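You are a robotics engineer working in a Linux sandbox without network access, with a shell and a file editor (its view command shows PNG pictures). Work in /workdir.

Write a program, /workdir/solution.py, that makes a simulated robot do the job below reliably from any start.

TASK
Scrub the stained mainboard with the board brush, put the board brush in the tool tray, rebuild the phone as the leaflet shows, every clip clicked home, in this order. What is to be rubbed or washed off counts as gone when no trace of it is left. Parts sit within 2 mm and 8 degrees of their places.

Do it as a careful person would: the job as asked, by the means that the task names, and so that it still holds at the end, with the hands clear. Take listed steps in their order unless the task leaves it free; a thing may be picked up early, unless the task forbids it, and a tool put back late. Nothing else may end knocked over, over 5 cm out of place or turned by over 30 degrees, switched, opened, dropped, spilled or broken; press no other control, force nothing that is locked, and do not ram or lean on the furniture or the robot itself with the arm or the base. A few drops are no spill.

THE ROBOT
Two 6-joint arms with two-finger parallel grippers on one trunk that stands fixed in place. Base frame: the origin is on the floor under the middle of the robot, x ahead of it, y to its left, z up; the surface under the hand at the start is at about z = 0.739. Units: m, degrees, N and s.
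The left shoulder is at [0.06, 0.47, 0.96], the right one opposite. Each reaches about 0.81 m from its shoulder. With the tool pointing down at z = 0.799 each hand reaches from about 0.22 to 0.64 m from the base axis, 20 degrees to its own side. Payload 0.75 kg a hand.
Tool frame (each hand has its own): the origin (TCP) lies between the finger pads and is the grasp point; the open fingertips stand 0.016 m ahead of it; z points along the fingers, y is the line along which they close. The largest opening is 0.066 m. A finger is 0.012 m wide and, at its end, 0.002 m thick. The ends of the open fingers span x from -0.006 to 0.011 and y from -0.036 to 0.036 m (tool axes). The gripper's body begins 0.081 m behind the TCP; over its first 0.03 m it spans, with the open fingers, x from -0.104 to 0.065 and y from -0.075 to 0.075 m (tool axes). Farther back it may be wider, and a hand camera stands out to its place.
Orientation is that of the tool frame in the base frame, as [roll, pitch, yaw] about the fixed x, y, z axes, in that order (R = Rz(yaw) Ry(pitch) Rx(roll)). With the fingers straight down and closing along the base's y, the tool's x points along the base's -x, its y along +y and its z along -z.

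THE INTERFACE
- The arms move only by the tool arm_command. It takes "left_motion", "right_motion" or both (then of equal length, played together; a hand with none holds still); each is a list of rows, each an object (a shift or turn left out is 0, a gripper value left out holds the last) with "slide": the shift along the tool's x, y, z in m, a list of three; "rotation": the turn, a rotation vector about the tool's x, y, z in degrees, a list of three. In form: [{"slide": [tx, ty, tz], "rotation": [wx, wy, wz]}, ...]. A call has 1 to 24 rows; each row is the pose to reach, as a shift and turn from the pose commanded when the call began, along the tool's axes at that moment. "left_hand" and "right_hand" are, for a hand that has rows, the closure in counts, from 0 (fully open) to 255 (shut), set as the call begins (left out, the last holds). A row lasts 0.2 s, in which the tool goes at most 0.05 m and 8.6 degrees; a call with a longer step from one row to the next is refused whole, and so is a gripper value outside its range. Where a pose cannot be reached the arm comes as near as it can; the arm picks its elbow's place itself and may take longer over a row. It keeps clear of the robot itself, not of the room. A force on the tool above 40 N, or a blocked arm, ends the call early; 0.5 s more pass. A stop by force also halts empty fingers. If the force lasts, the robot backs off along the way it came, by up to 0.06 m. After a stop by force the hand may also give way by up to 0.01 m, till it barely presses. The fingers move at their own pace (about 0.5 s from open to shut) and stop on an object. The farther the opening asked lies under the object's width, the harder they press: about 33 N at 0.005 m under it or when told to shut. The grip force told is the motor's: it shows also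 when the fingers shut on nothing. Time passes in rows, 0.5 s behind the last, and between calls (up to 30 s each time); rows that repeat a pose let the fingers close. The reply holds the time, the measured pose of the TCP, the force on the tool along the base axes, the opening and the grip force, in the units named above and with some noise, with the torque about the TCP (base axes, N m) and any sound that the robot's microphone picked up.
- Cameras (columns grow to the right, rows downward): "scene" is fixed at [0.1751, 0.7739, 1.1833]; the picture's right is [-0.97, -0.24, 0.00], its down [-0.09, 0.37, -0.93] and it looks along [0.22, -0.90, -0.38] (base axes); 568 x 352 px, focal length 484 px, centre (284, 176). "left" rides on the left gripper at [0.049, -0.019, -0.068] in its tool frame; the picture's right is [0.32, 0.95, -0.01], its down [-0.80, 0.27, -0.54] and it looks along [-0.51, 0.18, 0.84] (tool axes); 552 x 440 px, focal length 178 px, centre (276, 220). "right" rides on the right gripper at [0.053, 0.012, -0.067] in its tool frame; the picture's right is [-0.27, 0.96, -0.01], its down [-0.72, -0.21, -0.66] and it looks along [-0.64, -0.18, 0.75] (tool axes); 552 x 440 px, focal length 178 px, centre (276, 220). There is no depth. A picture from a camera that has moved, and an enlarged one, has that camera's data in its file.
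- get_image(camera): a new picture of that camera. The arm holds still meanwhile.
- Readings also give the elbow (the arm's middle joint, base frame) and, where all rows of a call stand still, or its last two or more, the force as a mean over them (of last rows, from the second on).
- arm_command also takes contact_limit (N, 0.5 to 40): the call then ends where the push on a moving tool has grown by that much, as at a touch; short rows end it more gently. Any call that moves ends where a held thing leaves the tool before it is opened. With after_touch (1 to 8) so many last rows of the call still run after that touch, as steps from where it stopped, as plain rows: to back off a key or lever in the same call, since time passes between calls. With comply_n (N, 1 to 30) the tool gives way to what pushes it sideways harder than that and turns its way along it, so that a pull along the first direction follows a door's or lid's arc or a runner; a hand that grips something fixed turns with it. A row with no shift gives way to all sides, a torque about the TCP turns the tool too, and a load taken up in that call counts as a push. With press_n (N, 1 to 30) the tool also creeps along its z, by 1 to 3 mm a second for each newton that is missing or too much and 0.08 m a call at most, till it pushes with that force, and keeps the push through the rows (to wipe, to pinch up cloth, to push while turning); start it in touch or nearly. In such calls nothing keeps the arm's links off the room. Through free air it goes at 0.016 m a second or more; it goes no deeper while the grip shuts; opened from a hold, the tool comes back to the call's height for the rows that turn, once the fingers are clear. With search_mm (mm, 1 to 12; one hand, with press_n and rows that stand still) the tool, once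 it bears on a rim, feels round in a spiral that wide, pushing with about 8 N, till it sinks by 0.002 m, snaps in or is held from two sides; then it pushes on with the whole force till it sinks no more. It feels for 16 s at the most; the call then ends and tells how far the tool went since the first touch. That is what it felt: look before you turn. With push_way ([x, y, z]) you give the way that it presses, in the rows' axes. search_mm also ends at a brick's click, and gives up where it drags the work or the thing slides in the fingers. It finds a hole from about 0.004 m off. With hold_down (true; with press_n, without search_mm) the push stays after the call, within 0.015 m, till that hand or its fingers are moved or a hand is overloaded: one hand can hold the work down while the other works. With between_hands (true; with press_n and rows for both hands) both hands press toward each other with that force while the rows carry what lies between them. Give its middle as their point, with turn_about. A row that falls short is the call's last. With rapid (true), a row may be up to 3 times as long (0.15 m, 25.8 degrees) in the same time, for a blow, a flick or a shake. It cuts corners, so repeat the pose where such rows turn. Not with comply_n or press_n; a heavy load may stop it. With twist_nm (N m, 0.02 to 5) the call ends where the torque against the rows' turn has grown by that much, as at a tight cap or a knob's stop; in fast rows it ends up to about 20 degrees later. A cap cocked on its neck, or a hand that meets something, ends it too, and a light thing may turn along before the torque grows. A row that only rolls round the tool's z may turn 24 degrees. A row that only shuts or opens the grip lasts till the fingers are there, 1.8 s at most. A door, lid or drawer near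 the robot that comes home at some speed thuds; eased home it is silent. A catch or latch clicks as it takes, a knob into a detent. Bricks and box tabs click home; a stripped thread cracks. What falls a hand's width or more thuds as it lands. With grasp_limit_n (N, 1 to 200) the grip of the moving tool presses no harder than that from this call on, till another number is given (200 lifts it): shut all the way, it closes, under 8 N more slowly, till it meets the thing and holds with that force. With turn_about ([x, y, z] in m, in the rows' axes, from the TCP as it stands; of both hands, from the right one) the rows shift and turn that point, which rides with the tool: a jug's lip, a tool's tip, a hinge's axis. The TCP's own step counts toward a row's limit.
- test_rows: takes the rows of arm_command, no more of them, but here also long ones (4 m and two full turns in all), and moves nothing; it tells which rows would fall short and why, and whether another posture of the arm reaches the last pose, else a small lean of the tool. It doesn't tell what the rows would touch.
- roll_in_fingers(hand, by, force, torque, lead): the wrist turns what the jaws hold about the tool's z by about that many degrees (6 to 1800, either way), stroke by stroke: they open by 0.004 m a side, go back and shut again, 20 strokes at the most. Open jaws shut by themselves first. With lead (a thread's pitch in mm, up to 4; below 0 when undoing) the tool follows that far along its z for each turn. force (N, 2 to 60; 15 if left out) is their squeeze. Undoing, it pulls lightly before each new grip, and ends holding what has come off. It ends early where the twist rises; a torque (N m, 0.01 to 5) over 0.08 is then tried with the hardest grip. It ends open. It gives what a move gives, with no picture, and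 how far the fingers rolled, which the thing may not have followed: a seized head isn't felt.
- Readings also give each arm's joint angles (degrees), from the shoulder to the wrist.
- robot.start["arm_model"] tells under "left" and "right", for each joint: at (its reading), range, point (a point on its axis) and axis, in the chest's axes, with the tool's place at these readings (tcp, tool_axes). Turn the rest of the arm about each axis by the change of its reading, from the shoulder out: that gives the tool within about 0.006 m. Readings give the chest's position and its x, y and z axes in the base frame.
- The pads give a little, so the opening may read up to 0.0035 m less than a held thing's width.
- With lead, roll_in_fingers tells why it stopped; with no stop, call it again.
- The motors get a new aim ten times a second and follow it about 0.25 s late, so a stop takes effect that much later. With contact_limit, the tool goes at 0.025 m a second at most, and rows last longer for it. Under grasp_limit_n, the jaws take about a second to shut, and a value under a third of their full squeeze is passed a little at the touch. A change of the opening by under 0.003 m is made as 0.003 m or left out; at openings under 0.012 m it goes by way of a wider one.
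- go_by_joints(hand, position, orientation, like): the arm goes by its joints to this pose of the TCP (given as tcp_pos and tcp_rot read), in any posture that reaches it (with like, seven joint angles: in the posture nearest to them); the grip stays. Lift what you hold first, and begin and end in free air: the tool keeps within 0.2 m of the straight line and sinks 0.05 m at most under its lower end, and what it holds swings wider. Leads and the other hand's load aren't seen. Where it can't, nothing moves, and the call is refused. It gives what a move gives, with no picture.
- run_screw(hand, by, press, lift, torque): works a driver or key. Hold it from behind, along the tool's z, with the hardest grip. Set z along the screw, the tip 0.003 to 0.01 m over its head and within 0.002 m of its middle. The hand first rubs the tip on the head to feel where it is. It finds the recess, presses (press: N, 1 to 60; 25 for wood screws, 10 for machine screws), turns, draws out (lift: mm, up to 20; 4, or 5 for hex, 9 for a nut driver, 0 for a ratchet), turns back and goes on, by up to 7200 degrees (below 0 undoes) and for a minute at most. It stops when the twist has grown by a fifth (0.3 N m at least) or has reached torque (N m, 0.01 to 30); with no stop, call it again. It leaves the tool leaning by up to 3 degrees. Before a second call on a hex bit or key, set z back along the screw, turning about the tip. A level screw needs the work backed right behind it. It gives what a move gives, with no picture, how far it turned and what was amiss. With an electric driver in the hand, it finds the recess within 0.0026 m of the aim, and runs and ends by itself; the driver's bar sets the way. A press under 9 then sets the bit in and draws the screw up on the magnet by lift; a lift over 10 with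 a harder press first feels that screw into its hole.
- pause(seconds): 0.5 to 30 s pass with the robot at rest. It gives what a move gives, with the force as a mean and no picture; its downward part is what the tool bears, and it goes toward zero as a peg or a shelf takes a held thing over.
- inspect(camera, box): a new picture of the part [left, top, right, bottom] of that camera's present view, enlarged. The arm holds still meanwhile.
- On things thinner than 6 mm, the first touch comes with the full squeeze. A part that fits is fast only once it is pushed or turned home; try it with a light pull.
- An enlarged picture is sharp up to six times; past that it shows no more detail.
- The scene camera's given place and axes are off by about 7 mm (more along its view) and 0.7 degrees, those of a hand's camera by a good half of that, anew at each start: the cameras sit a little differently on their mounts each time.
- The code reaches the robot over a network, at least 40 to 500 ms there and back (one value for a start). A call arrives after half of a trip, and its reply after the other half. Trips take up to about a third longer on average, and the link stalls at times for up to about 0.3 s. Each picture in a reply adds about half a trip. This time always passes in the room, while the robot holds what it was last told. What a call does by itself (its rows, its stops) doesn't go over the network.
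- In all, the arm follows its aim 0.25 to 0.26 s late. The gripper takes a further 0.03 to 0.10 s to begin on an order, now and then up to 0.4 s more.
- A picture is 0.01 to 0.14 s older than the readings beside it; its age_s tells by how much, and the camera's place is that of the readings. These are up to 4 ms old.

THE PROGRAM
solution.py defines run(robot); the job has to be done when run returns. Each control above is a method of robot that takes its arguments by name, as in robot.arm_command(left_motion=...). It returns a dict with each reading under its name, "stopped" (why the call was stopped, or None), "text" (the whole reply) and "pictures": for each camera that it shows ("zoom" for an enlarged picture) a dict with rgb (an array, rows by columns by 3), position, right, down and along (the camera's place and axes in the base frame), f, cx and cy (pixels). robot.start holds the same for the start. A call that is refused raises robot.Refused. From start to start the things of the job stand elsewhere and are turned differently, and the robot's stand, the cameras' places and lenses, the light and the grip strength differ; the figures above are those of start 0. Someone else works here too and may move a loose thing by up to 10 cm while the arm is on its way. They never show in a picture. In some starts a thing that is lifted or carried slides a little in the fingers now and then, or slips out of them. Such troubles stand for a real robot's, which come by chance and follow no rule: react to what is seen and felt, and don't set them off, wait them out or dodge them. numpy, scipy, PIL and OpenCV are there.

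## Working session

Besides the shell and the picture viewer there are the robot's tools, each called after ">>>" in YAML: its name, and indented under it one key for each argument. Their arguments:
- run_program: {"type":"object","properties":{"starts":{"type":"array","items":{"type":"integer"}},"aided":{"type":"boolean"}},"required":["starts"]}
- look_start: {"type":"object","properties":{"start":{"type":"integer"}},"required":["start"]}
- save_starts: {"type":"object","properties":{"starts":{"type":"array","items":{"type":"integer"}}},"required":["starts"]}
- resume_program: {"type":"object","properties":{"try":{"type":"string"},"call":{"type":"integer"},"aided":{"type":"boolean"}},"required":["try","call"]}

Start 0 reads:
time_s: 0.0
left_tcp_pos: [0.3489, 0.2312, 1.0482]
left_tcp_rot: [179.2, -1.0, 179.9]
left_contact_force: [-0.8, -0.7, -0.7]
left_moment: [-0.01, 0.05, -0.02]
left_opening: 0.066
left_finger_force: 0.1
left_joint angles: [39.6, 3.8, 0.0, 87.6, 0.0, 89.9, 39.4]
left_elbow: [0.121, 0.419, 1.2551]
right_tcp_pos: [0.3378, -0.0997, 1.0313]
right_tcp_rot: [-179.0, -0.8, -179.8]
right_contact_force: [-0.9, 1.3, 0.3]
right_moment: [-0.01, -0.02, 0.01]
right_opening: 0.066
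right_finger_force: 0.1
right_joint angles: [53.1, 22.1, 0.0, 65.0, 0.0, 94.2, 52.9]
right_elbow: [0.1608, -0.336, 1.2161]
chest position: [-0.0001, 0.0001, 0.9602]
chest axes: [[1.0, 0.0, 0.0], [0.0, 1.0, 0.0], [0.0, 0.0, 1.0]]
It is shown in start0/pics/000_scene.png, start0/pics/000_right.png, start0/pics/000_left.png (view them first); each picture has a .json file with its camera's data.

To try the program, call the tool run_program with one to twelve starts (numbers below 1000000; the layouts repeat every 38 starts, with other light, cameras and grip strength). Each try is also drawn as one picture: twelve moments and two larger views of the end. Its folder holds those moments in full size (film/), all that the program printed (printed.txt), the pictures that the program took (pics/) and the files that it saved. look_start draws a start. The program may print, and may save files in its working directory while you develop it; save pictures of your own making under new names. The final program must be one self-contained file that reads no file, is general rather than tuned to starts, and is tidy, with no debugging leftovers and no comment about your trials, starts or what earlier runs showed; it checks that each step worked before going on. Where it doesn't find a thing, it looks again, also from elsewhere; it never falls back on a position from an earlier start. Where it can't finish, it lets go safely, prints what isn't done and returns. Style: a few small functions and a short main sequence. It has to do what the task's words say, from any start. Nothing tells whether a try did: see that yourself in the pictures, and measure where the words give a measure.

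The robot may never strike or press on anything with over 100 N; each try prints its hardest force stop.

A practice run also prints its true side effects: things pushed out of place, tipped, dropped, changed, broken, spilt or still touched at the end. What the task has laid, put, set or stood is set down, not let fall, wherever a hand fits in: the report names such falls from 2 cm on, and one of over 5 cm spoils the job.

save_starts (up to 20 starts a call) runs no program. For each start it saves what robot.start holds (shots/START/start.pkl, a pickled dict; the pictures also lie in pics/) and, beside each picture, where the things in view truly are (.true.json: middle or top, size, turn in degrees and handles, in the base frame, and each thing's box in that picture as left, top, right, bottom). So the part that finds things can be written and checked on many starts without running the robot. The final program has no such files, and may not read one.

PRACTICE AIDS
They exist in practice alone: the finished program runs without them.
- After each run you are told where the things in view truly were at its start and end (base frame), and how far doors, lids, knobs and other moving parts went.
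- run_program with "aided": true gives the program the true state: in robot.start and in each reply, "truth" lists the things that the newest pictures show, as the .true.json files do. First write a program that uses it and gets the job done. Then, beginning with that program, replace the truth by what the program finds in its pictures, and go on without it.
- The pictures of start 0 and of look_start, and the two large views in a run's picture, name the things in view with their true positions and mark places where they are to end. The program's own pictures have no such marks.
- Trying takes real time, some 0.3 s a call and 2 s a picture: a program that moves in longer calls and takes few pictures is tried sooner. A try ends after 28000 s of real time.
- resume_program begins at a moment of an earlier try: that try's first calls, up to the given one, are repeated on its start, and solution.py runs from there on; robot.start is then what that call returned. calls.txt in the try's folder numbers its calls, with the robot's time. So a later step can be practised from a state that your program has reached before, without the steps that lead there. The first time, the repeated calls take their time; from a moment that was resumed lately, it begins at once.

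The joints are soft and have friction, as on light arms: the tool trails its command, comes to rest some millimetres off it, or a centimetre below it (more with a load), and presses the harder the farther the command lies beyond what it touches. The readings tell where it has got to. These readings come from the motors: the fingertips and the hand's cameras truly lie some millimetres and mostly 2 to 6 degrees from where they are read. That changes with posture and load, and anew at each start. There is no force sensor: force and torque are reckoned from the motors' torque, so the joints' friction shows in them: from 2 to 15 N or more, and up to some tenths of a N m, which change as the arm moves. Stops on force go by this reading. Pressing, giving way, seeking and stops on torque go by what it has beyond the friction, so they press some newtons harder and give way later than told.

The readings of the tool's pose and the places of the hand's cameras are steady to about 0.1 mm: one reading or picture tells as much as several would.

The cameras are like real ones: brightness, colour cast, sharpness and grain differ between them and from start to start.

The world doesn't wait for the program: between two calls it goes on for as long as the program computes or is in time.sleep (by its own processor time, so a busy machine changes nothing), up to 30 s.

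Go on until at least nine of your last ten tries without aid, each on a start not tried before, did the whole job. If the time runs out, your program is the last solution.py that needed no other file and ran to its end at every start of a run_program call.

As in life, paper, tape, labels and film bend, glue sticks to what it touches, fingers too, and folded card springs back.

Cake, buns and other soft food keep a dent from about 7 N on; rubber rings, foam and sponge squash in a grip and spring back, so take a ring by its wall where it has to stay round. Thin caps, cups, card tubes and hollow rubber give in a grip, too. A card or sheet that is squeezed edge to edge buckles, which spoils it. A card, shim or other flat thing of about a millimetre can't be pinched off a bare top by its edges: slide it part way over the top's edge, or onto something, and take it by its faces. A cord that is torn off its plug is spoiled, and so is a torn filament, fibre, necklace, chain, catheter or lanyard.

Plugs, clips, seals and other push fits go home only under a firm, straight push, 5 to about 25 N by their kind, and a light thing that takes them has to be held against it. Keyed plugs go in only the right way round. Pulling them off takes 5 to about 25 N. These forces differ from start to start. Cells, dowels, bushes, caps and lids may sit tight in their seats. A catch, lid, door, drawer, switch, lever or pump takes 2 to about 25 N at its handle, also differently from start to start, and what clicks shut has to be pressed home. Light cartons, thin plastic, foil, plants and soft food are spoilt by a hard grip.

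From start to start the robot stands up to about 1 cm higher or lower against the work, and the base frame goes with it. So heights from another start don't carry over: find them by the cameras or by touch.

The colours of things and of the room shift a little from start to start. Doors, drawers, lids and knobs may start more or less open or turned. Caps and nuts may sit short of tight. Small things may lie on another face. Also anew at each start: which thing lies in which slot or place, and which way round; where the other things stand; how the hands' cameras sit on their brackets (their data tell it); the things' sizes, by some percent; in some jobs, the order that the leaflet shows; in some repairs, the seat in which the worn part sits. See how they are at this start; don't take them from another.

```bash
cd /workdir; ls -laR . | head -50; cat start0/pics/*.json; nproc; free -g; python3 -c "import cv2, numpy, scipy; print(cv2.__version__, numpy.__version__, scipy.__version__)"
```

```text
.:
total 16
drwxr-xr-x  4 agent agent 4096 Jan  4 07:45 .
drwxr-xr-x 22 root  root  4096 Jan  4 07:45 ..
drwxr-xr-x  2 agent agent 4096 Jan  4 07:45 pics
drwxr-xr-x  3 agent agent 4096 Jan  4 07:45 start0

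./pics:
total 8
drwxr-xr-x 2 agent agent 4096 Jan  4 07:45 .
drwxr-xr-x 4 agent agent 4096 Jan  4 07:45 ..

./start0:
total 12
drwxr-xr-x 3 agent agent 4096 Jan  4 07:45 .
drwxr-xr-x 4 agent agent 4096 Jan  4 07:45 ..
drwxr-xr-x 2 agent agent 4096 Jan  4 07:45 pics

./start0/pics:
total 1064
drwxr-xr-x 2 agent agent   4096 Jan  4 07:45 .
drwxr-xr-x 3 agent agent   4096 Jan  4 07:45 ..
-rw-r--r-- 1 agent agent    196 Jan  1  1970 000_left.json
-rw-r--r-- 1 agent agent 386093 Jan  1  1970 000_left.png
-rw-r--r-- 1 agent agent    200 Jan  1  1970 000_right.json
-rw-r--r-- 1 agent agent 384690 Jan  1  1970 000_right.png
-rw-r--r-- 1 agent agent    196 Jan  1  1970 000_scene.json
-rw-r--r-- 1 agent agent 293033 Jan  1  1970 000_scene.png
{"position": [0.301, 0.2112, 1.1161], "right": [-0.3205, 0.9469, 0.0267], "down": [0.8091, 0.259, 0.5274], "along": [0.4925, 0.1906, -0.8492], "f": 178.5, "cx": 276.0, "cy": 220.0, "age_s": 0.041}{"position": [0.2858, -0.0848, 1.0978], "right": [0.2703, 0.9626, -0.0153], "down": [0.7272, -0.1937, 0.6586], "along": [0.631, -0.1892, -0.7524], "f": 177.7, "cx": 276.0, "cy": 220.0, "age_s": 0.046}{"position": [0.1751, 0.7739, 1.1833], "right": [-0.9715, -0.237, 0.0], "down": [-0.0891, 0.3653, -0.9266], "along": [0.2196, -0.9002, -0.376], "f": 483.6, "cx": 284.0, "cy": 176.0, "age_s": 0.04}2
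               total        used        free      shared  buff/cache   available
Mem:               3           0           3           0           0           3
Swap:              0           0           0
4.12.0 2.3.5 1.16.1
```

View /workdir/start0/pics/000_scene.png

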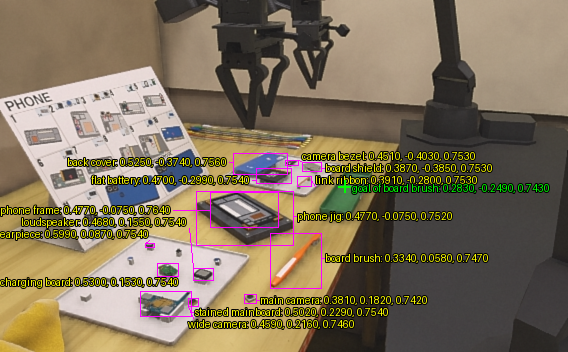

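View /workdir/start0/pics/000_right.png

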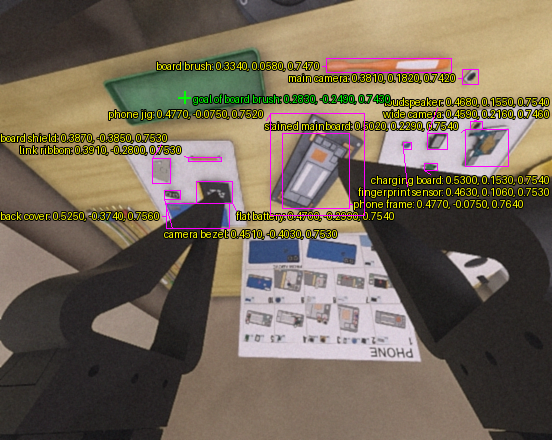

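View /workdir/start0/pics/000_left.png

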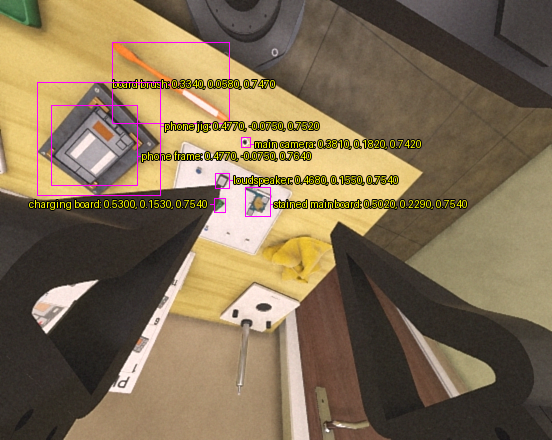

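>>> save_starts:
  starts: [0,1,2,3,4,5,6,7,8,9,10,11,12,13,14,15,16,17,18,19]

```text
shots/0: start.pkl, pics/000_scene.true.json, pics/000_right.true.json, pics/000_left.true.json
shots/1: start.pkl, pics/000_scene.true.json, pics/000_right.true.json, pics/000_left.true.json
shots/2: start.pkl, pics/000_scene.true.json, pics/000_right.true.json, pics/000_left.true.json
shots/3: start.pkl, pics/000_scene.true.json, pics/000_right.true.json, pics/000_left.true.json
shots/4: start.pkl, pics/000_scene.true.json, pics/000_right.true.json, pics/000_left.true.json
shots/5: start.pkl, pics/000_scene.true.json, pics/000_right.true.json, pics/000_left.true.json
shots/6: start.pkl, pics/000_scene.true.json, pics/000_right.true.json, pics/000_left.true.json
shots/7: start.pkl, pics/000_scene.true.json, pics/000_right.true.json, pics/000_left.true.json
shots/8: start.pkl, pics/000_scene.true.json, pics/000_right.true.json, pics/000_left.true.json
shots/9: start.pkl, pics/000_scene.true.json, pics/000_right.true.json, pics/000_left.true.json
shots/10: start.pkl, pics/000_scene.true.json, pics/000_right.true.json, pics/000_left.true.json
shots/11: start.pkl, pics/000_scene.true.json, pics/000_right.true.json, pics/000_left.true.json
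shots/12: start.pkl, pics/000_scene.true.json, pics/000_right.true.json, pics/000_left.true.json
shots/13: start.pkl, pics/000_scene.true.json, pics/000_right.true.json, pics/000_left.true.json
shots/14: start.pkl, pics/000_scene.true.json, pics/000_right.true.json, pics/000_left.true.json
shots/15: start.pkl, pics/000_scene.true.json, pics/000_right.true.json, pics/000_left.true.json
shots/16: start.pkl, pics/000_scene.true.json, pics/000_right.true.json, pics/000_left.true.json
shots/17: start.pkl, pics/000_scene.true.json, pics/000_right.true.json, pics/000_left.true.json
shots/18: start.pkl, pics/000_scene.true.json, pics/000_right.true.json, pics/000_left.true.json
shots/19: start.pkl, pics/000_scene.true.json, pics/000_right.true.json, pics/000_left.true.json
```

>>> save_starts:
  starts: [20,21,22,23,24,25,26,27,28,29,30,31,32,33,34,35,36,37]

```text
shots/20: start.pkl, pics/000_scene.true.json, pics/000_right.true.json, pics/000_left.true.json
shots/21: start.pkl, pics/000_scene.true.json, pics/000_right.true.json, pics/000_left.true.json
shots/22: start.pkl, pics/000_scene.true.json, pics/000_right.true.json, pics/000_left.true.json
shots/23: start.pkl, pics/000_scene.true.json, pics/000_right.true.json, pics/000_left.true.json
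shots/24: start.pkl, pics/000_scene.true.json, pics/000_right.true.json, pics/000_left.true.json
shots/25: start.pkl, pics/000_scene.true.json, pics/000_right.true.json, pics/000_left.true.json
shots/26: start.pkl, pics/000_scene.true.json, pics/000_right.true.json, pics/000_left.true.json
shots/27: start.pkl, pics/000_scene.true.json, pics/000_right.true.json, pics/000_left.true.json
shots/28: start.pkl, pics/000_scene.true.json, pics/000_right.true.json, pics/000_left.true.json
shots/29: start.pkl, pics/000_scene.true.json, pics/000_right.true.json, pics/000_left.true.json
shots/30: start.pkl, pics/000_scene.true.json, pics/000_right.true.json, pics/000_left.true.json
shots/31: start.pkl, pics/000_scene.true.json, pics/000_right.true.json, pics/000_left.true.json
shots/32: start.pkl, pics/000_scene.true.json, pics/000_right.true.json, pics/000_left.true.json
shots/33: start.pkl, pics/000_scene.true.json, pics/000_right.true.json, pics/000_left.true.json
shots/34: start.pkl, pics/000_scene.true.json, pics/000_right.true.json, pics/000_left.true.json
shots/35: start.pkl, pics/000_scene.true.json, pics/000_right.true.json, pics/000_left.true.json
shots/36: start.pkl, pics/000_scene.true.json, pics/000_right.true.json, pics/000_left.true.json
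shots/37: start.pkl, pics/000_scene.true.json, pics/000_right.true.json, pics/000_left.true.json
```

```bash
cd /workdir; ls shots/0 shots/0/pics; cat shots/0/pics/000_scene.true.json; echo; cat shots/0/pics/000_right.true.json; python3 -c "
import pickle
d=pickle.load(open('shots/0/start.pkl','rb'))
for k,v in d.items():
    if k=='pictures':
        for c,p in v.items(): print(c,{a:(b if a!='rgb' else b.shape) for a,b in p.items()})
    else: print(k,':',v)
"
```

```text
shots/0:
pics
start.pkl

shots/0/pics:
000_left.json
000_left.png
000_left.true.json
000_right.json
000_right.png
000_right.true.json
000_scene.json
000_scene.png
000_scene.true.json
{"time_s": 0.0, "things": [{"name": "board brush", "centre": [0.334, 0.058, 0.747], "size": [0.179, 0.015, 0.016], "yaw": -104.0, "tilt": 0, "foot_top_z": [0.739, 0.755], "box": [270, 233, 321, 288]}, {"name": "stained mainboard", "centre": [0.502, 0.229, 0.754], "size": [0.059, 0.064, 0.003], "yaw": -98.0, "tilt": 0, "foot_top_z": [0.752, 0.756], "box": [140, 291, 191, 316]}, {"name": "tool tray", "top": [0.283, -0.249, 0.743], "size": [0.248, 0.06], "yaw": -96.0}, {"name": "earpiece", "centre": [0.599, 0.087, 0.754], "size": [0.008, 0.014, 0.004], "yaw": 102.0, "tilt": 0, "foot_top_z": [0.752, 0.756], "box": [145, 243, 154, 247]}, {"name": "charging board", "centre": [0.53, 0.153, 0.754], "size": [0.02, 0.035, 0.004], "yaw": -121.0, "tilt": 0, "foot_top_z": [0.752, 0.756], "box": [157, 263, 178, 276]}, {"name": "flat battery", "centre": [0.47, -0.299, 0.754], "size": [0.074, 0.055, 0.005], "yaw": 73.0, "tilt": 0, "foot_top_z": [0.752, 0.757], "box": [256, 168, 291, 183]}, {"name": "main camera", "centre": [0.381, 0.182, 0.742], "size": [0.013, 0.013, 0.007], "yaw": 140.0, "tilt": 0, "foot_top_z": [0.739, 0.746], "box":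 [244, 294, 256, 303]}, {"name": "wide camera", "centre": [0.459, 0.216, 0.746], "size": [0.011, 0.011, 0.006], "yaw": -111.0, "tilt": 0, "foot_top_z": [0.743, 0.749], "box": [188, 298, 198, 306]}, {"name": "loudspeaker", "centre": [0.468, 0.155, 0.754], "size": [0.02, 0.027, 0.005], "yaw": 76.0, "tilt": 0, "foot_top_z": [0.752, 0.757], "box": [193, 268, 213, 280]}, {"name": "link ribbon", "centre": [0.391, -0.28, 0.753], "size": [0.066, 0.006, 0.002], "yaw": -104.0, "tilt": 0, "foot_top_z": [0.752, 0.754], "box": [297, 176, 311, 186]}, {"name": "board shield", "centre": [0.387, -0.385, 0.753], "size": [0.032, 0.06, 0.001], "yaw": 49.0, "tilt": 0, "foot_top_z": [0.752, 0.753], "box": [302, 162, 321, 171]}, {"name": "fingerprint sensor", "centre": [0.463, 0.106, 0.753], "size": [0.012, 0.012, 0.002], "yaw": 73.0, "tilt": 0, "foot_top_z": [0.752, 0.754]}, {"name": "back cover", "centre": [0.525, -0.374, 0.756], "size": [0.15, 0.068, 0.002], "yaw": 71.0, "tilt": 0, "foot_top_z": [0.755, 0.757], "box": [233, 153, 287, 174]}, {"name": "camera bezel", "centre": [0.451, -0.403, 0.753], "size": [0.034, 0.019, 0.002], "yaw": -118.0, "tilt": 0, "foot_top_z": [0.752, 0.754], "box": [285, 160, 298, 165]}, {"name": "phone frame", "centre": [0.477, -0.075, 0.764], "size": [0.152, 0.07, 0.009], "yaw": -39.0, "tilt": 0, "foot_top_z": [0.759, 0.768], "box": [210, 192, 278, 227]}, {"name": "phone jig", "centre": [0.477, -0.075, 0.752], "size": [0.194, 0.11, 0.026], "yaw": -39.0, "tilt": 0, "foot_top_z": [0.739, 0.766], "box": [196, 191, 293, 245]}]}
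{"time_s": 0.0, "things": [{"name": "board brush", "centre": [0.334, 0.058, 0.747], "size": [0.179, 0.015, 0.016], "yaw": -104.0, "tilt": 0, "foot_top_z": [0.739, 0.755], "box": [326, 58, 451, 72]}, {"name": "stained mainboard", "centre": [0.502, 0.229, 0.754], "size": [0.059, 0.064, 0.003], "yaw": -98.0, "tilt": 0, "foot_top_z": [0.752, 0.756], "box": [465, 129, 508, 166]}, {"name": "tool tray", "top": [0.283, -0.249, 0.743], "size": [0.248, 0.06], "yaw": -96.0}, {"name": "earpiece", "centre": [0.599, 0.087, 0.754], "size": [0.008, 0.014, 0.004], "yaw": 102.0, "tilt": 0, "foot_top_z": [0.752, 0.756]}, {"name": "charging board", "centre": [0.53, 0.153, 0.754], "size": [0.02, 0.035, 0.004], "yaw": -121.0, "tilt": 0, "foot_top_z": [0.752, 0.756], "box": [424, 163, 437, 170]}, {"name": "flat battery", "centre": [0.47, -0.299, 0.754], "size": [0.074, 0.055, 0.005], "yaw": 73.0, "tilt": 0, "foot_top_z": [0.752, 0.757], "box": [196, 181, 232, 203]}, {"name": "main camera", "centre": [0.381, 0.182, 0.742], "size": [0.013, 0.013, 0.007], "yaw": 140.0, "tilt": 0, "foot_top_z": [0.739, 0.746], "box": [462, 69, 478, 84]}, {"name": "wide camera", "centre": [0.459, 0.216, 0.746], "size": [0.011, 0.011, 0.006], "yaw": -111.0, "tilt": 0, "foot_top_z": [0.743, 0.749], "box": [470, 121, 482, 129]}, {"name": "loudspeaker", "centre": [0.468, 0.155, 0.754], "size": [0.02, 0.027, 0.005], "yaw": 76.0, "tilt": 0, "foot_top_z": [0.752, 0.757], "box": [427, 133, 447, 149]}, {"name": "link ribbon", "centre": [0.391, -0.28, 0.753], "size": [0.066, 0.006, 0.002], "yaw": -104.0, "tilt": 0, "foot_top_z": [0.752, 0.754], "box": [188, 157, 221, 161]}, {"name": "board shield", "centre": [0.387, -0.385, 0.753], "size": [0.032, 0.06, 0.001], "yaw": 49.0, "tilt": 0, "foot_top_z": [0.752, 0.753], "box": [152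, 158, 170, 183]}, {"name": "fingerprint sensor", "centre": [0.463, 0.106, 0.753], "size": [0.012, 0.012, 0.002], "yaw": 73.0, "tilt": 0, "foot_top_z": [0.752, 0.754], "box": [403, 142, 411, 149]}, {"name": "back cover", "centre": [0.525, -0.374, 0.756], "size": [0.15, 0.068, 0.002], "yaw": 71.0, "tilt": 0, "foot_top_z": [0.755, 0.757], "box": [166, 203, 229, 228]}, {"name": "camera bezel", "centre": [0.451, -0.403, 0.753], "size": [0.034, 0.019, 0.002], "yaw": -118.0, "tilt": 0, "foot_top_z": [0.752, 0.754], "box": [164, 190, 180, 199]}, {"name": "phone frame", "centre": [0.477, -0.075, 0.764], "size": [0.152, 0.07, 0.009], "yaw": -39.0, "tilt": 0, "foot_top_z": [0.759, 0.768], "box": [282, 133, 349, 208]}, {"name": "phone jig", "centre": [0.477, -0.075, 0.752], "size": [0.194, 0.11, 0.026], "yaw": -39.0, "tilt": 0, "foot_top_z": [0.739, 0.766], "box": [270, 113, 364, 215]}]}stopped : None
text : time_s: 0.0
left_tcp_pos: [0.3489, 0.2312, 1.0482]
left_tcp_rot: [179.2, -1.0, 179.9]
left_contact_force: [-0.8, -0.7, -0.7]
left_moment: [-0.01, 0.05, -0.02]
left_opening: 0.066
left_finger_force: 0.1
left_joint angles: [39.6, 3.8, 0.0, 87.6, 0.0, 89.9, 39.4]
left_elbow: [0.121, 0.419, 1.2551]
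right_tcp_pos: [0.3378, -0.0997, 1.0313]
right_tcp_rot: [-179.0, -0.8, -179.8]
right_contact_force: [-0.9, 1.3, 0.3]
right_moment: [-0.01, -0.02, 0.01]
right_opening: 0.066
right_finger_force: 0.1
right_joint angles: [53.1, 22.1, 0.0, 65.0, 0.0, 94.2, 52.9]
right_elbow: [0.1608, -0.336, 1.2161]
chest position: [-0.0001, 0.0001, 0.9602]
chest axes: [[1.0, 0.0, 0.0], [0.0, 1.0, 0.0], [0.0, 0.0, 1.0]]
time_s : 0.0
left_tcp_pos : [0.3489, 0.2312, 1.0482]
left_tcp_rot : [179.2, -1.0, 179.9]
left_contact_force : [-0.8, -0.7, -0.7]
left_moment : [-0.01, 0.05, -0.02]
left_opening : 0.066
left_finger_force : 0.1
left_joint angles : [39.6, 3.8, 0.0, 87.6, 0.0, 89.9, 39.4]
left_elbow : [0.121, 0.419, 1.2551]
right_tcp_pos : [0.3378, -0.0997, 1.0313]
right_tcp_rot : [-179.0, -0.8, -179.8]
right_contact_force : [-0.9, 1.3, 0.3]
right_moment : [-0.01, -0.02, 0.01]
right_opening : 0.066
right_finger_force : 0.1
right_joint angles : [53.1, 22.1, 0.0, 65.0, 0.0, 94.2, 52.9]
right_elbow : [0.1608, -0.336, 1.2161]
chest position : [-0.0001, 0.0001, 0.9602]
chest axes : [[1.0, 0.0, 0.0], [0.0, 1.0, 0.0], [0.0, 0.0, 1.0]]
scene {'position': array([0.1751, 0.7739, 1.1833]), 'right': array([-0.9715, -0.237 ,  0.    ]), 'down': array([-0.0891,  0.3653, -0.9266]), 'along': array([ 0.2196, -0.9002, -0.376 ]), 'f': 483.6, 'cx': 284.0, 'cy': 176.0, 'age_s': 0.04, 'rgb': (352, 568, 3)}
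right {'position': array([ 0.2858, -0.0848,  1.0978]), 'right': array([ 0.2703,  0.9626, -0.0153]), 'down': array([ 0.7272, -0.1937,  0.6586]), 'along': array([ 0.631 , -0.1892, -0.7524]), 'f': 177.7, 'cx': 276.0, 'cy': 220.0, 'age_s': 0.046, 'rgb': (440, 552, 3)}
left {'position': array([0.301 , 0.2112, 1.1161]), 'right': array([-0.3205,  0.9469,  0.0267]), 'down': array([0.8091, 0.259 , 0.5274]), 'along': array([ 0.4925,  0.1906, -0.8492]), 'f': 178.5, 'cx': 276.0, 'cy': 220.0, 'age_s': 0.041, 'rgb': (440, 552, 3)}
arm_model : {'left': {'at': [39.6, 3.84, 0.01, 87.6, 0.0, 89.87, 39.45], 'range': [[-175.0, 175.0], [-104.0, 70.0], [0.0, 0.0], [2.0, 178.0], [-175.0, 175.0], [-105.0, 126.0], [-175.0, 175.0]], 'point': [[0.06, 0.47, -0.048], [0.06, 0.47, 0.0], [0.06, 0.47, 0.0], [0.1212, 0.4193, 0.2953], [0.2753, 0.2919, 0.2903], [0.3523, 0.2282, 0.2878], [0.3505, 0.2297, 0.1831]], 'axis': [[0.0, 0.0, -1.0], [0.6374, 0.7705, 0.0], [0.0, 0.0, 0.0], [0.6374, 0.7705, 0.0], [-0.7703, 0.6372, 0.025], [0.6374, 0.7705, 0.0], [0.0176, -0.0145, 0.9997]], 'slides': [False, False, False, False, False, False, False], 'tcp': [0.3489, 0.2311, 0.0881], 'tool_axes': [[-0.9999, 0.0017, 0.0168], [0.002, 0.9999, 0.0145], [-0.0168, 0.0145, -0.9998]]}, 'right': {'at': [53.12, 22.08, 0.0, 65.0, 0.05, 94.21, 52.89], 'range': [[-175.0, 175.0], [-104.0, 70.0], [0.0, 0.0], [2.0, 178.0], [-175.0, 175.0], [-105.0, 126.0], [-175.0, 175.0]], 'point': [[0.06, -0.47, -0.0481], [0.06, -0.47, 0.0], [0.06, -0.47, 0.0], [0.1608, -0.3356, 0.2556], [0.2807, -0.1759, 0.2658], [0.3406, -0.096, 0.2708], [0.3391, -0.0978, 0.1661]], 'axis': [[0.0, 0.0, 1.0], [-0.7999, 0.6001, 0.0], [0.0, 0.0, 0.0], [-0.7999, 0.6001, 0.0], [0.5993, 0.7989, 0.0508], [-0.8, 0.6001, 0.0008], [-0.0143, -0.0176, -0.9997]], 'slides': [False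, False, False, False, False, False, False], 'tcp': [0.3378, -0.0995, 0.0712], 'tool_axes': [[-0.9999, -0.0032, 0.0135], [-0.0035, 0.9998, -0.0176], [-0.0135, -0.0176, -0.9998]]}}
```

```bash
cd /workdir; python3 -c "
import json,glob
import collections
T=collections.defaultdict(list)
for s in range(38):
    th={}
    for c in ['scene','left','right']:
        for t in json.load(open(f'shots/{s}/pics/000_{c}.true.json'))['things']:
            th[t['name']]=t
    for n,t in th.items(): T[n].append((s,t))
for n,l in T.items():
    print('==',n,len(l))
    for s,t in l:
        print('  ',s,t.get('centre',t.get('top')),t['size'],t['yaw'],t.get('tilt'),t.get('foot_top_z'),{k:v for k,v in t.items() if k not in ('name','centre','top','size','yaw','tilt','foot_top_z','box')} or '')
" > /tmp/all.txt; grep == /tmp/all.txt; grep -A38 '== phone frame' /tmp/all.txt;  grep -A38 '== stained main' /tmp/all.txt
```

```text
== board brush 38
== stained mainboard 38
== tool tray 38
== earpiece 8
== charging board 38
== flat battery 38
== main camera 29
== wide camera 27
== loudspeaker 38
== link ribbon 38
== board shield 38
== fingerprint sensor 33
== back cover 38
== camera bezel 38
== phone frame 34
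== phone jig 24
== small parts tray 22
== coin motor 8
== selfie camera 7
== screen cloth 2
== phone frame 34
   0 [0.477, -0.075, 0.764] [0.152, 0.07, 0.009] -39.0 0 [0.759, 0.768] 
   1 [0.497, -0.049, 0.762] [0.152, 0.07, 0.009] -80.0 0 [0.757, 0.766] 
   2 [0.453, -0.208, 0.765] [0.152, 0.07, 0.009] -54.0 0 [0.76, 0.769] 
   3 [0.517, -0.041, 0.774] [0.152, 0.07, 0.009] -144.0 0 [0.77, 0.779] 
   4 [0.549, 0.008, 0.761] [0.152, 0.07, 0.009] -111.0 0 [0.756, 0.765] 
   5 [0.531, -0.063, 0.773] [0.152, 0.07, 0.009] -47.0 0 [0.769, 0.778] 
   6 [0.486, 0.045, 0.763] [0.152, 0.07, 0.009] -78.0 0 [0.759, 0.768] 
   7 [0.473, -0.094, 0.771] [0.152, 0.07, 0.009] -88.0 0 [0.767, 0.776] 
   8 [0.489, 0.001, 0.772] [0.152, 0.07, 0.009] -89.0 0 [0.767, 0.776] 
   9 [0.486, -0.05, 0.773] [0.152, 0.07, 0.009] -74.0 0 [0.768, 0.777] 
   10 [0.495, -0.048, 0.763] [0.152, 0.07, 0.009] -80.0 0 [0.759, 0.768] 
   11 [0.497, -0.018, 0.758] [0.152, 0.07, 0.009] -84.0 0 [0.754, 0.763] 
   12 [0.57, -0.039, 0.765] [0.152, 0.07, 0.009] -83.0 0 [0.761, 0.77] 
   13 [0.466, -0.087, 0.767] [0.152, 0.07, 0.009] -151.0 0 [0.762, 0.771] 
   14 [0.539, -0.073, 0.764] [0.152, 0.07, 0.009] -74.0 0 [0.76, 0.769] 
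   16 [0.544, 0.004, 0.766] [0.152, 0.07, 0.009] -101.0 0 [0.762, 0.771] 
   17 [0.523, 0.021, 0.768] [0.152, 0.07, 0.009] -101.0 0 [0.764, 0.773] 
   18 [0.52, -0.065, 0.761] [0.152, 0.07, 0.009] -116.0 0 [0.756, 0.765] 
   19 [0.513, 0.02, 0.764] [0.152, 0.07, 0.009] -41.0 0 [0.759, 0.768] 
   21 [0.527, -0.057, 0.757] [0.152, 0.07, 0.009] -99.0 0 [0.753, 0.762] 
   22 [0.47, -0.111, 0.759] [0.152, 0.07, 0.009] -64.0 0 [0.754, 0.763] 
   24 [0.466, -0.073, 0.76] [0.152, 0.07, 0.009] -87.0 0 [0.755, 0.764] 
   25 [0.507, 0.025, 0.768] [0.152, 0.07, 0.009] -99.0 0 [0.763, 0.772] 
   26 [0.426, -0.143, 0.76] [0.152, 0.07, 0.009] -91.0 0 [0.755, 0.764] 
   27 [0.459, -0.074, 0.758] [0.152, 0.07, 0.009] -95.0 0 [0.753, 0.762] 
   28 [0.508, -0.037, 0.767] [0.152, 0.07, 0.009] -108.0 0 [0.763, 0.772] 
   29 [0.567, -0.082, 0.758] [0.152, 0.07, 0.009] -137.0 0 [0.754, 0.763] 
   31 [0.551, 0.054, 0.764] [0.152, 0.07, 0.009] -97.0 0 [0.759, 0.768] 
   32 [0.486, 0.047, 0.757] [0.152, 0.07, 0.009] -135.0 0 [0.753, 0.762] 
   33 [0.542, 0.046, 0.763] [0.152, 0.07, 0.009] -76.0 0 [0.758, 0.767] 
   34 [0.449, -0.111, 0.765] [0.152, 0.07, 0.009] -103.0 0 [0.76, 0.769] 
   35 [0.414, -0.167, 0.756] [0.152, 0.07, 0.009] -88.0 0 [0.752, 0.761] 
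   36 [0.474, 0.069, 0.769] [0.152, 0.07, 0.009] -105.0 0 [0.764, 0.773] 
   37 [0.456, -0.1, 0.77] [0.152, 0.07, 0.009] -126.0 0 [0.766, 0.775] 
== phone jig 24
   0 [0.477, -0.075, 0.752] [0.194, 0.11, 0.026] -39.0 0 [0.739, 0.766] 
   1 [0.497, -0.049, 0.751] [0.194, 0.11, 0.026] -80.0 0 [0.737, 0.764] 
   2 [0.453, -0.208, 0.753] [0.194, 0.11, 0.026] -54.0 0 [0.74, 0.767] 
== stained mainboard 38
   0 [0.502, 0.229, 0.754] [0.059, 0.064, 0.003] -98.0 0 [0.752, 0.756] 
   1 [0.447, 0.25, 0.752] [0.059, 0.064, 0.003] -88.0 0 [0.75, 0.754] 
   2 [0.451, 0.106, 0.755] [0.059, 0.064, 0.003] -101.0 0 [0.753, 0.757] 
   3 [0.478, 0.267, 0.765] [0.059, 0.064, 0.003] -94.0 0 [0.763, 0.766] 
   4 [0.505, 0.328, 0.751] [0.059, 0.064, 0.003] -89.0 0 [0.749, 0.753] 
   5 [0.546, 0.259, 0.764] [0.059, 0.064, 0.003] -101.0 0 [0.762, 0.765] 
   6 [0.393, 0.324, 0.753] [0.059, 0.064, 0.003] -68.0 0 [0.752, 0.755] 
   7 [0.486, 0.209, 0.761] [0.059, 0.064, 0.003] -96.0 0 [0.76, 0.763] 
   8 [0.425, 0.298, 0.762] [0.059, 0.064, 0.003] -79.0 0 [0.76, 0.764] 
   9 [0.418, 0.248, 0.763] [0.059, 0.064, 0.003] -82.0 0 [0.761, 0.765] 
   10 [0.479, 0.257, 0.753] [0.059, 0.064, 0.003] -89.0 0 [0.752, 0.755] 
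   11 [0.466, 0.304, 0.749] [0.059, 0.064, 0.003] -88.0 0 [0.747, 0.75] 
   12 [0.563, 0.269, 0.755] [0.059, 0.064, 0.003] -90.0 0 [0.754, 0.757] 
   13 [0.466, 0.216, 0.757] [0.059, 0.064, 0.003] -95.0 0 [0.755, 0.759] 
   14 [0.497, 0.239, 0.754] [0.059, 0.064, 0.003] -87.0 0 [0.753, 0.756] 
   15 [0.389, 0.27, 0.761] [0.059, 0.064, 0.003] -74.0 0 [0.759, 0.763] 
   16 [0.505, 0.31, 0.757] [0.059, 0.064, 0.003] -87.0 0 [0.755, 0.758] 
   17 [0.403, 0.311, 0.758] [0.059, 0.064, 0.003] -74.0 0 [0.757, 0.76] 
   18 [0.328, 0.178, 0.751] [0.059, 0.064, 0.003] -56.0 0 [0.749, 0.753] 
   19 [0.414, 0.317, 0.754] [0.059, 0.064, 0.003] -78.0 0 [0.752, 0.756] 
   20 [0.386, 0.283, 0.746] [0.059, 0.064, 0.003] -80.0 0 [0.744, 0.747] 
   21 [0.431, 0.245, 0.747] [0.059, 0.064, 0.003] -79.0 0 [0.746, 0.749] 
   22 [0.488, 0.198, 0.749] [0.059, 0.064, 0.003] -96.0 0 [0.747, 0.751] 
   23 [0.356, 0.355, 0.764] [0.059, 0.064, 0.003] -73.0 0 [0.763, 0.766] 
   24 [0.385, 0.223, 0.75] [0.059, 0.064, 0.003] -79.0 0 [0.748, 0.752] 
   25 [0.423, 0.325, 0.758] [0.059, 0.064, 0.003] -83.0 0 [0.756, 0.76] 
   26 [0.416, 0.174, 0.75] [0.059, 0.064, 0.003] -94.0 0 [0.748, 0.752] 
   27 [0.426, 0.24, 0.748] [0.059, 0.064, 0.003] -93.0 0 [0.746, 0.75] 
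   28 [0.472, 0.273, 0.757] [0.059, 0.064, 0.003] -90.0 0 [0.756, 0.759] 
   29 [0.527, 0.224, 0.748] [0.059, 0.064, 0.003] -87.0 0 [0.747, 0.75] 
   30 [0.407, 0.344, 0.757] [0.059, 0.064, 0.003] -74.0 0 [0.755, 0.759] 
   31 [0.485, 0.361, 0.754] [0.059, 0.064, 0.003] -85.0 0 [0.752, 0.756] 
   32 [0.412, 0.359, 0.747] [0.059, 0.064, 0.003] -84.0 0 [0.746, 0.749] 
   33 [0.478, 0.352, 0.753] [0.059, 0.064, 0.003] -83.0 0 [0.751, 0.755] 
   34 [0.495, 0.187, 0.755] [0.059, 0.064, 0.003] -97.0 0 [0.753, 0.757] 
   35 [0.471, 0.143, 0.746] [0.059, 0.064, 0.003] -100.0 0 [0.745, 0.748] 
   36 [0.403, 0.383, 0.759] [0.059, 0.064, 0.003] -81.0 0 [0.757, 0.761] 
   37 [0.484, 0.215, 0.76] [0.059, 0.064, 0.003] -99.0 0 [0.759, 0.762] Traceback (most recent call last):
  File "<string>", line 14, in <module>
    print('  ',s,t.get('centre',t.get('top')),t['size'],t['yaw'],t.get('tilt'),t.get('foot_top_z'),{k:v for k,v in t.items() if k not in ('name','centre','top','size','yaw','tilt','foot_top_z','box')} or '')
                                              ~^^^^^^^^
KeyError: 'size'
```

```bash
cd /workdir; mkdir -p v; python3 -c "
import cv2,numpy as np
ims=[cv2.imread(f'shots/{s}/pics/000_scene.png') for s in range(12)]
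print([i.shape for i in ims])
cv2.imwrite('v/a.png',np.vstack([np.hstack(ims[i*3:i*3+3]) for i in range(4)]))
"
```

```text
[(352, 568, 3), (352, 568, 3), (352, 568, 3), (352, 568, 3), (352, 568, 3), (352, 568, 3), (352, 568, 3), (352, 568, 3), (352, 568, 3), (352, 568, 3), (352, 568, 3), (352, 568, 3)]
```

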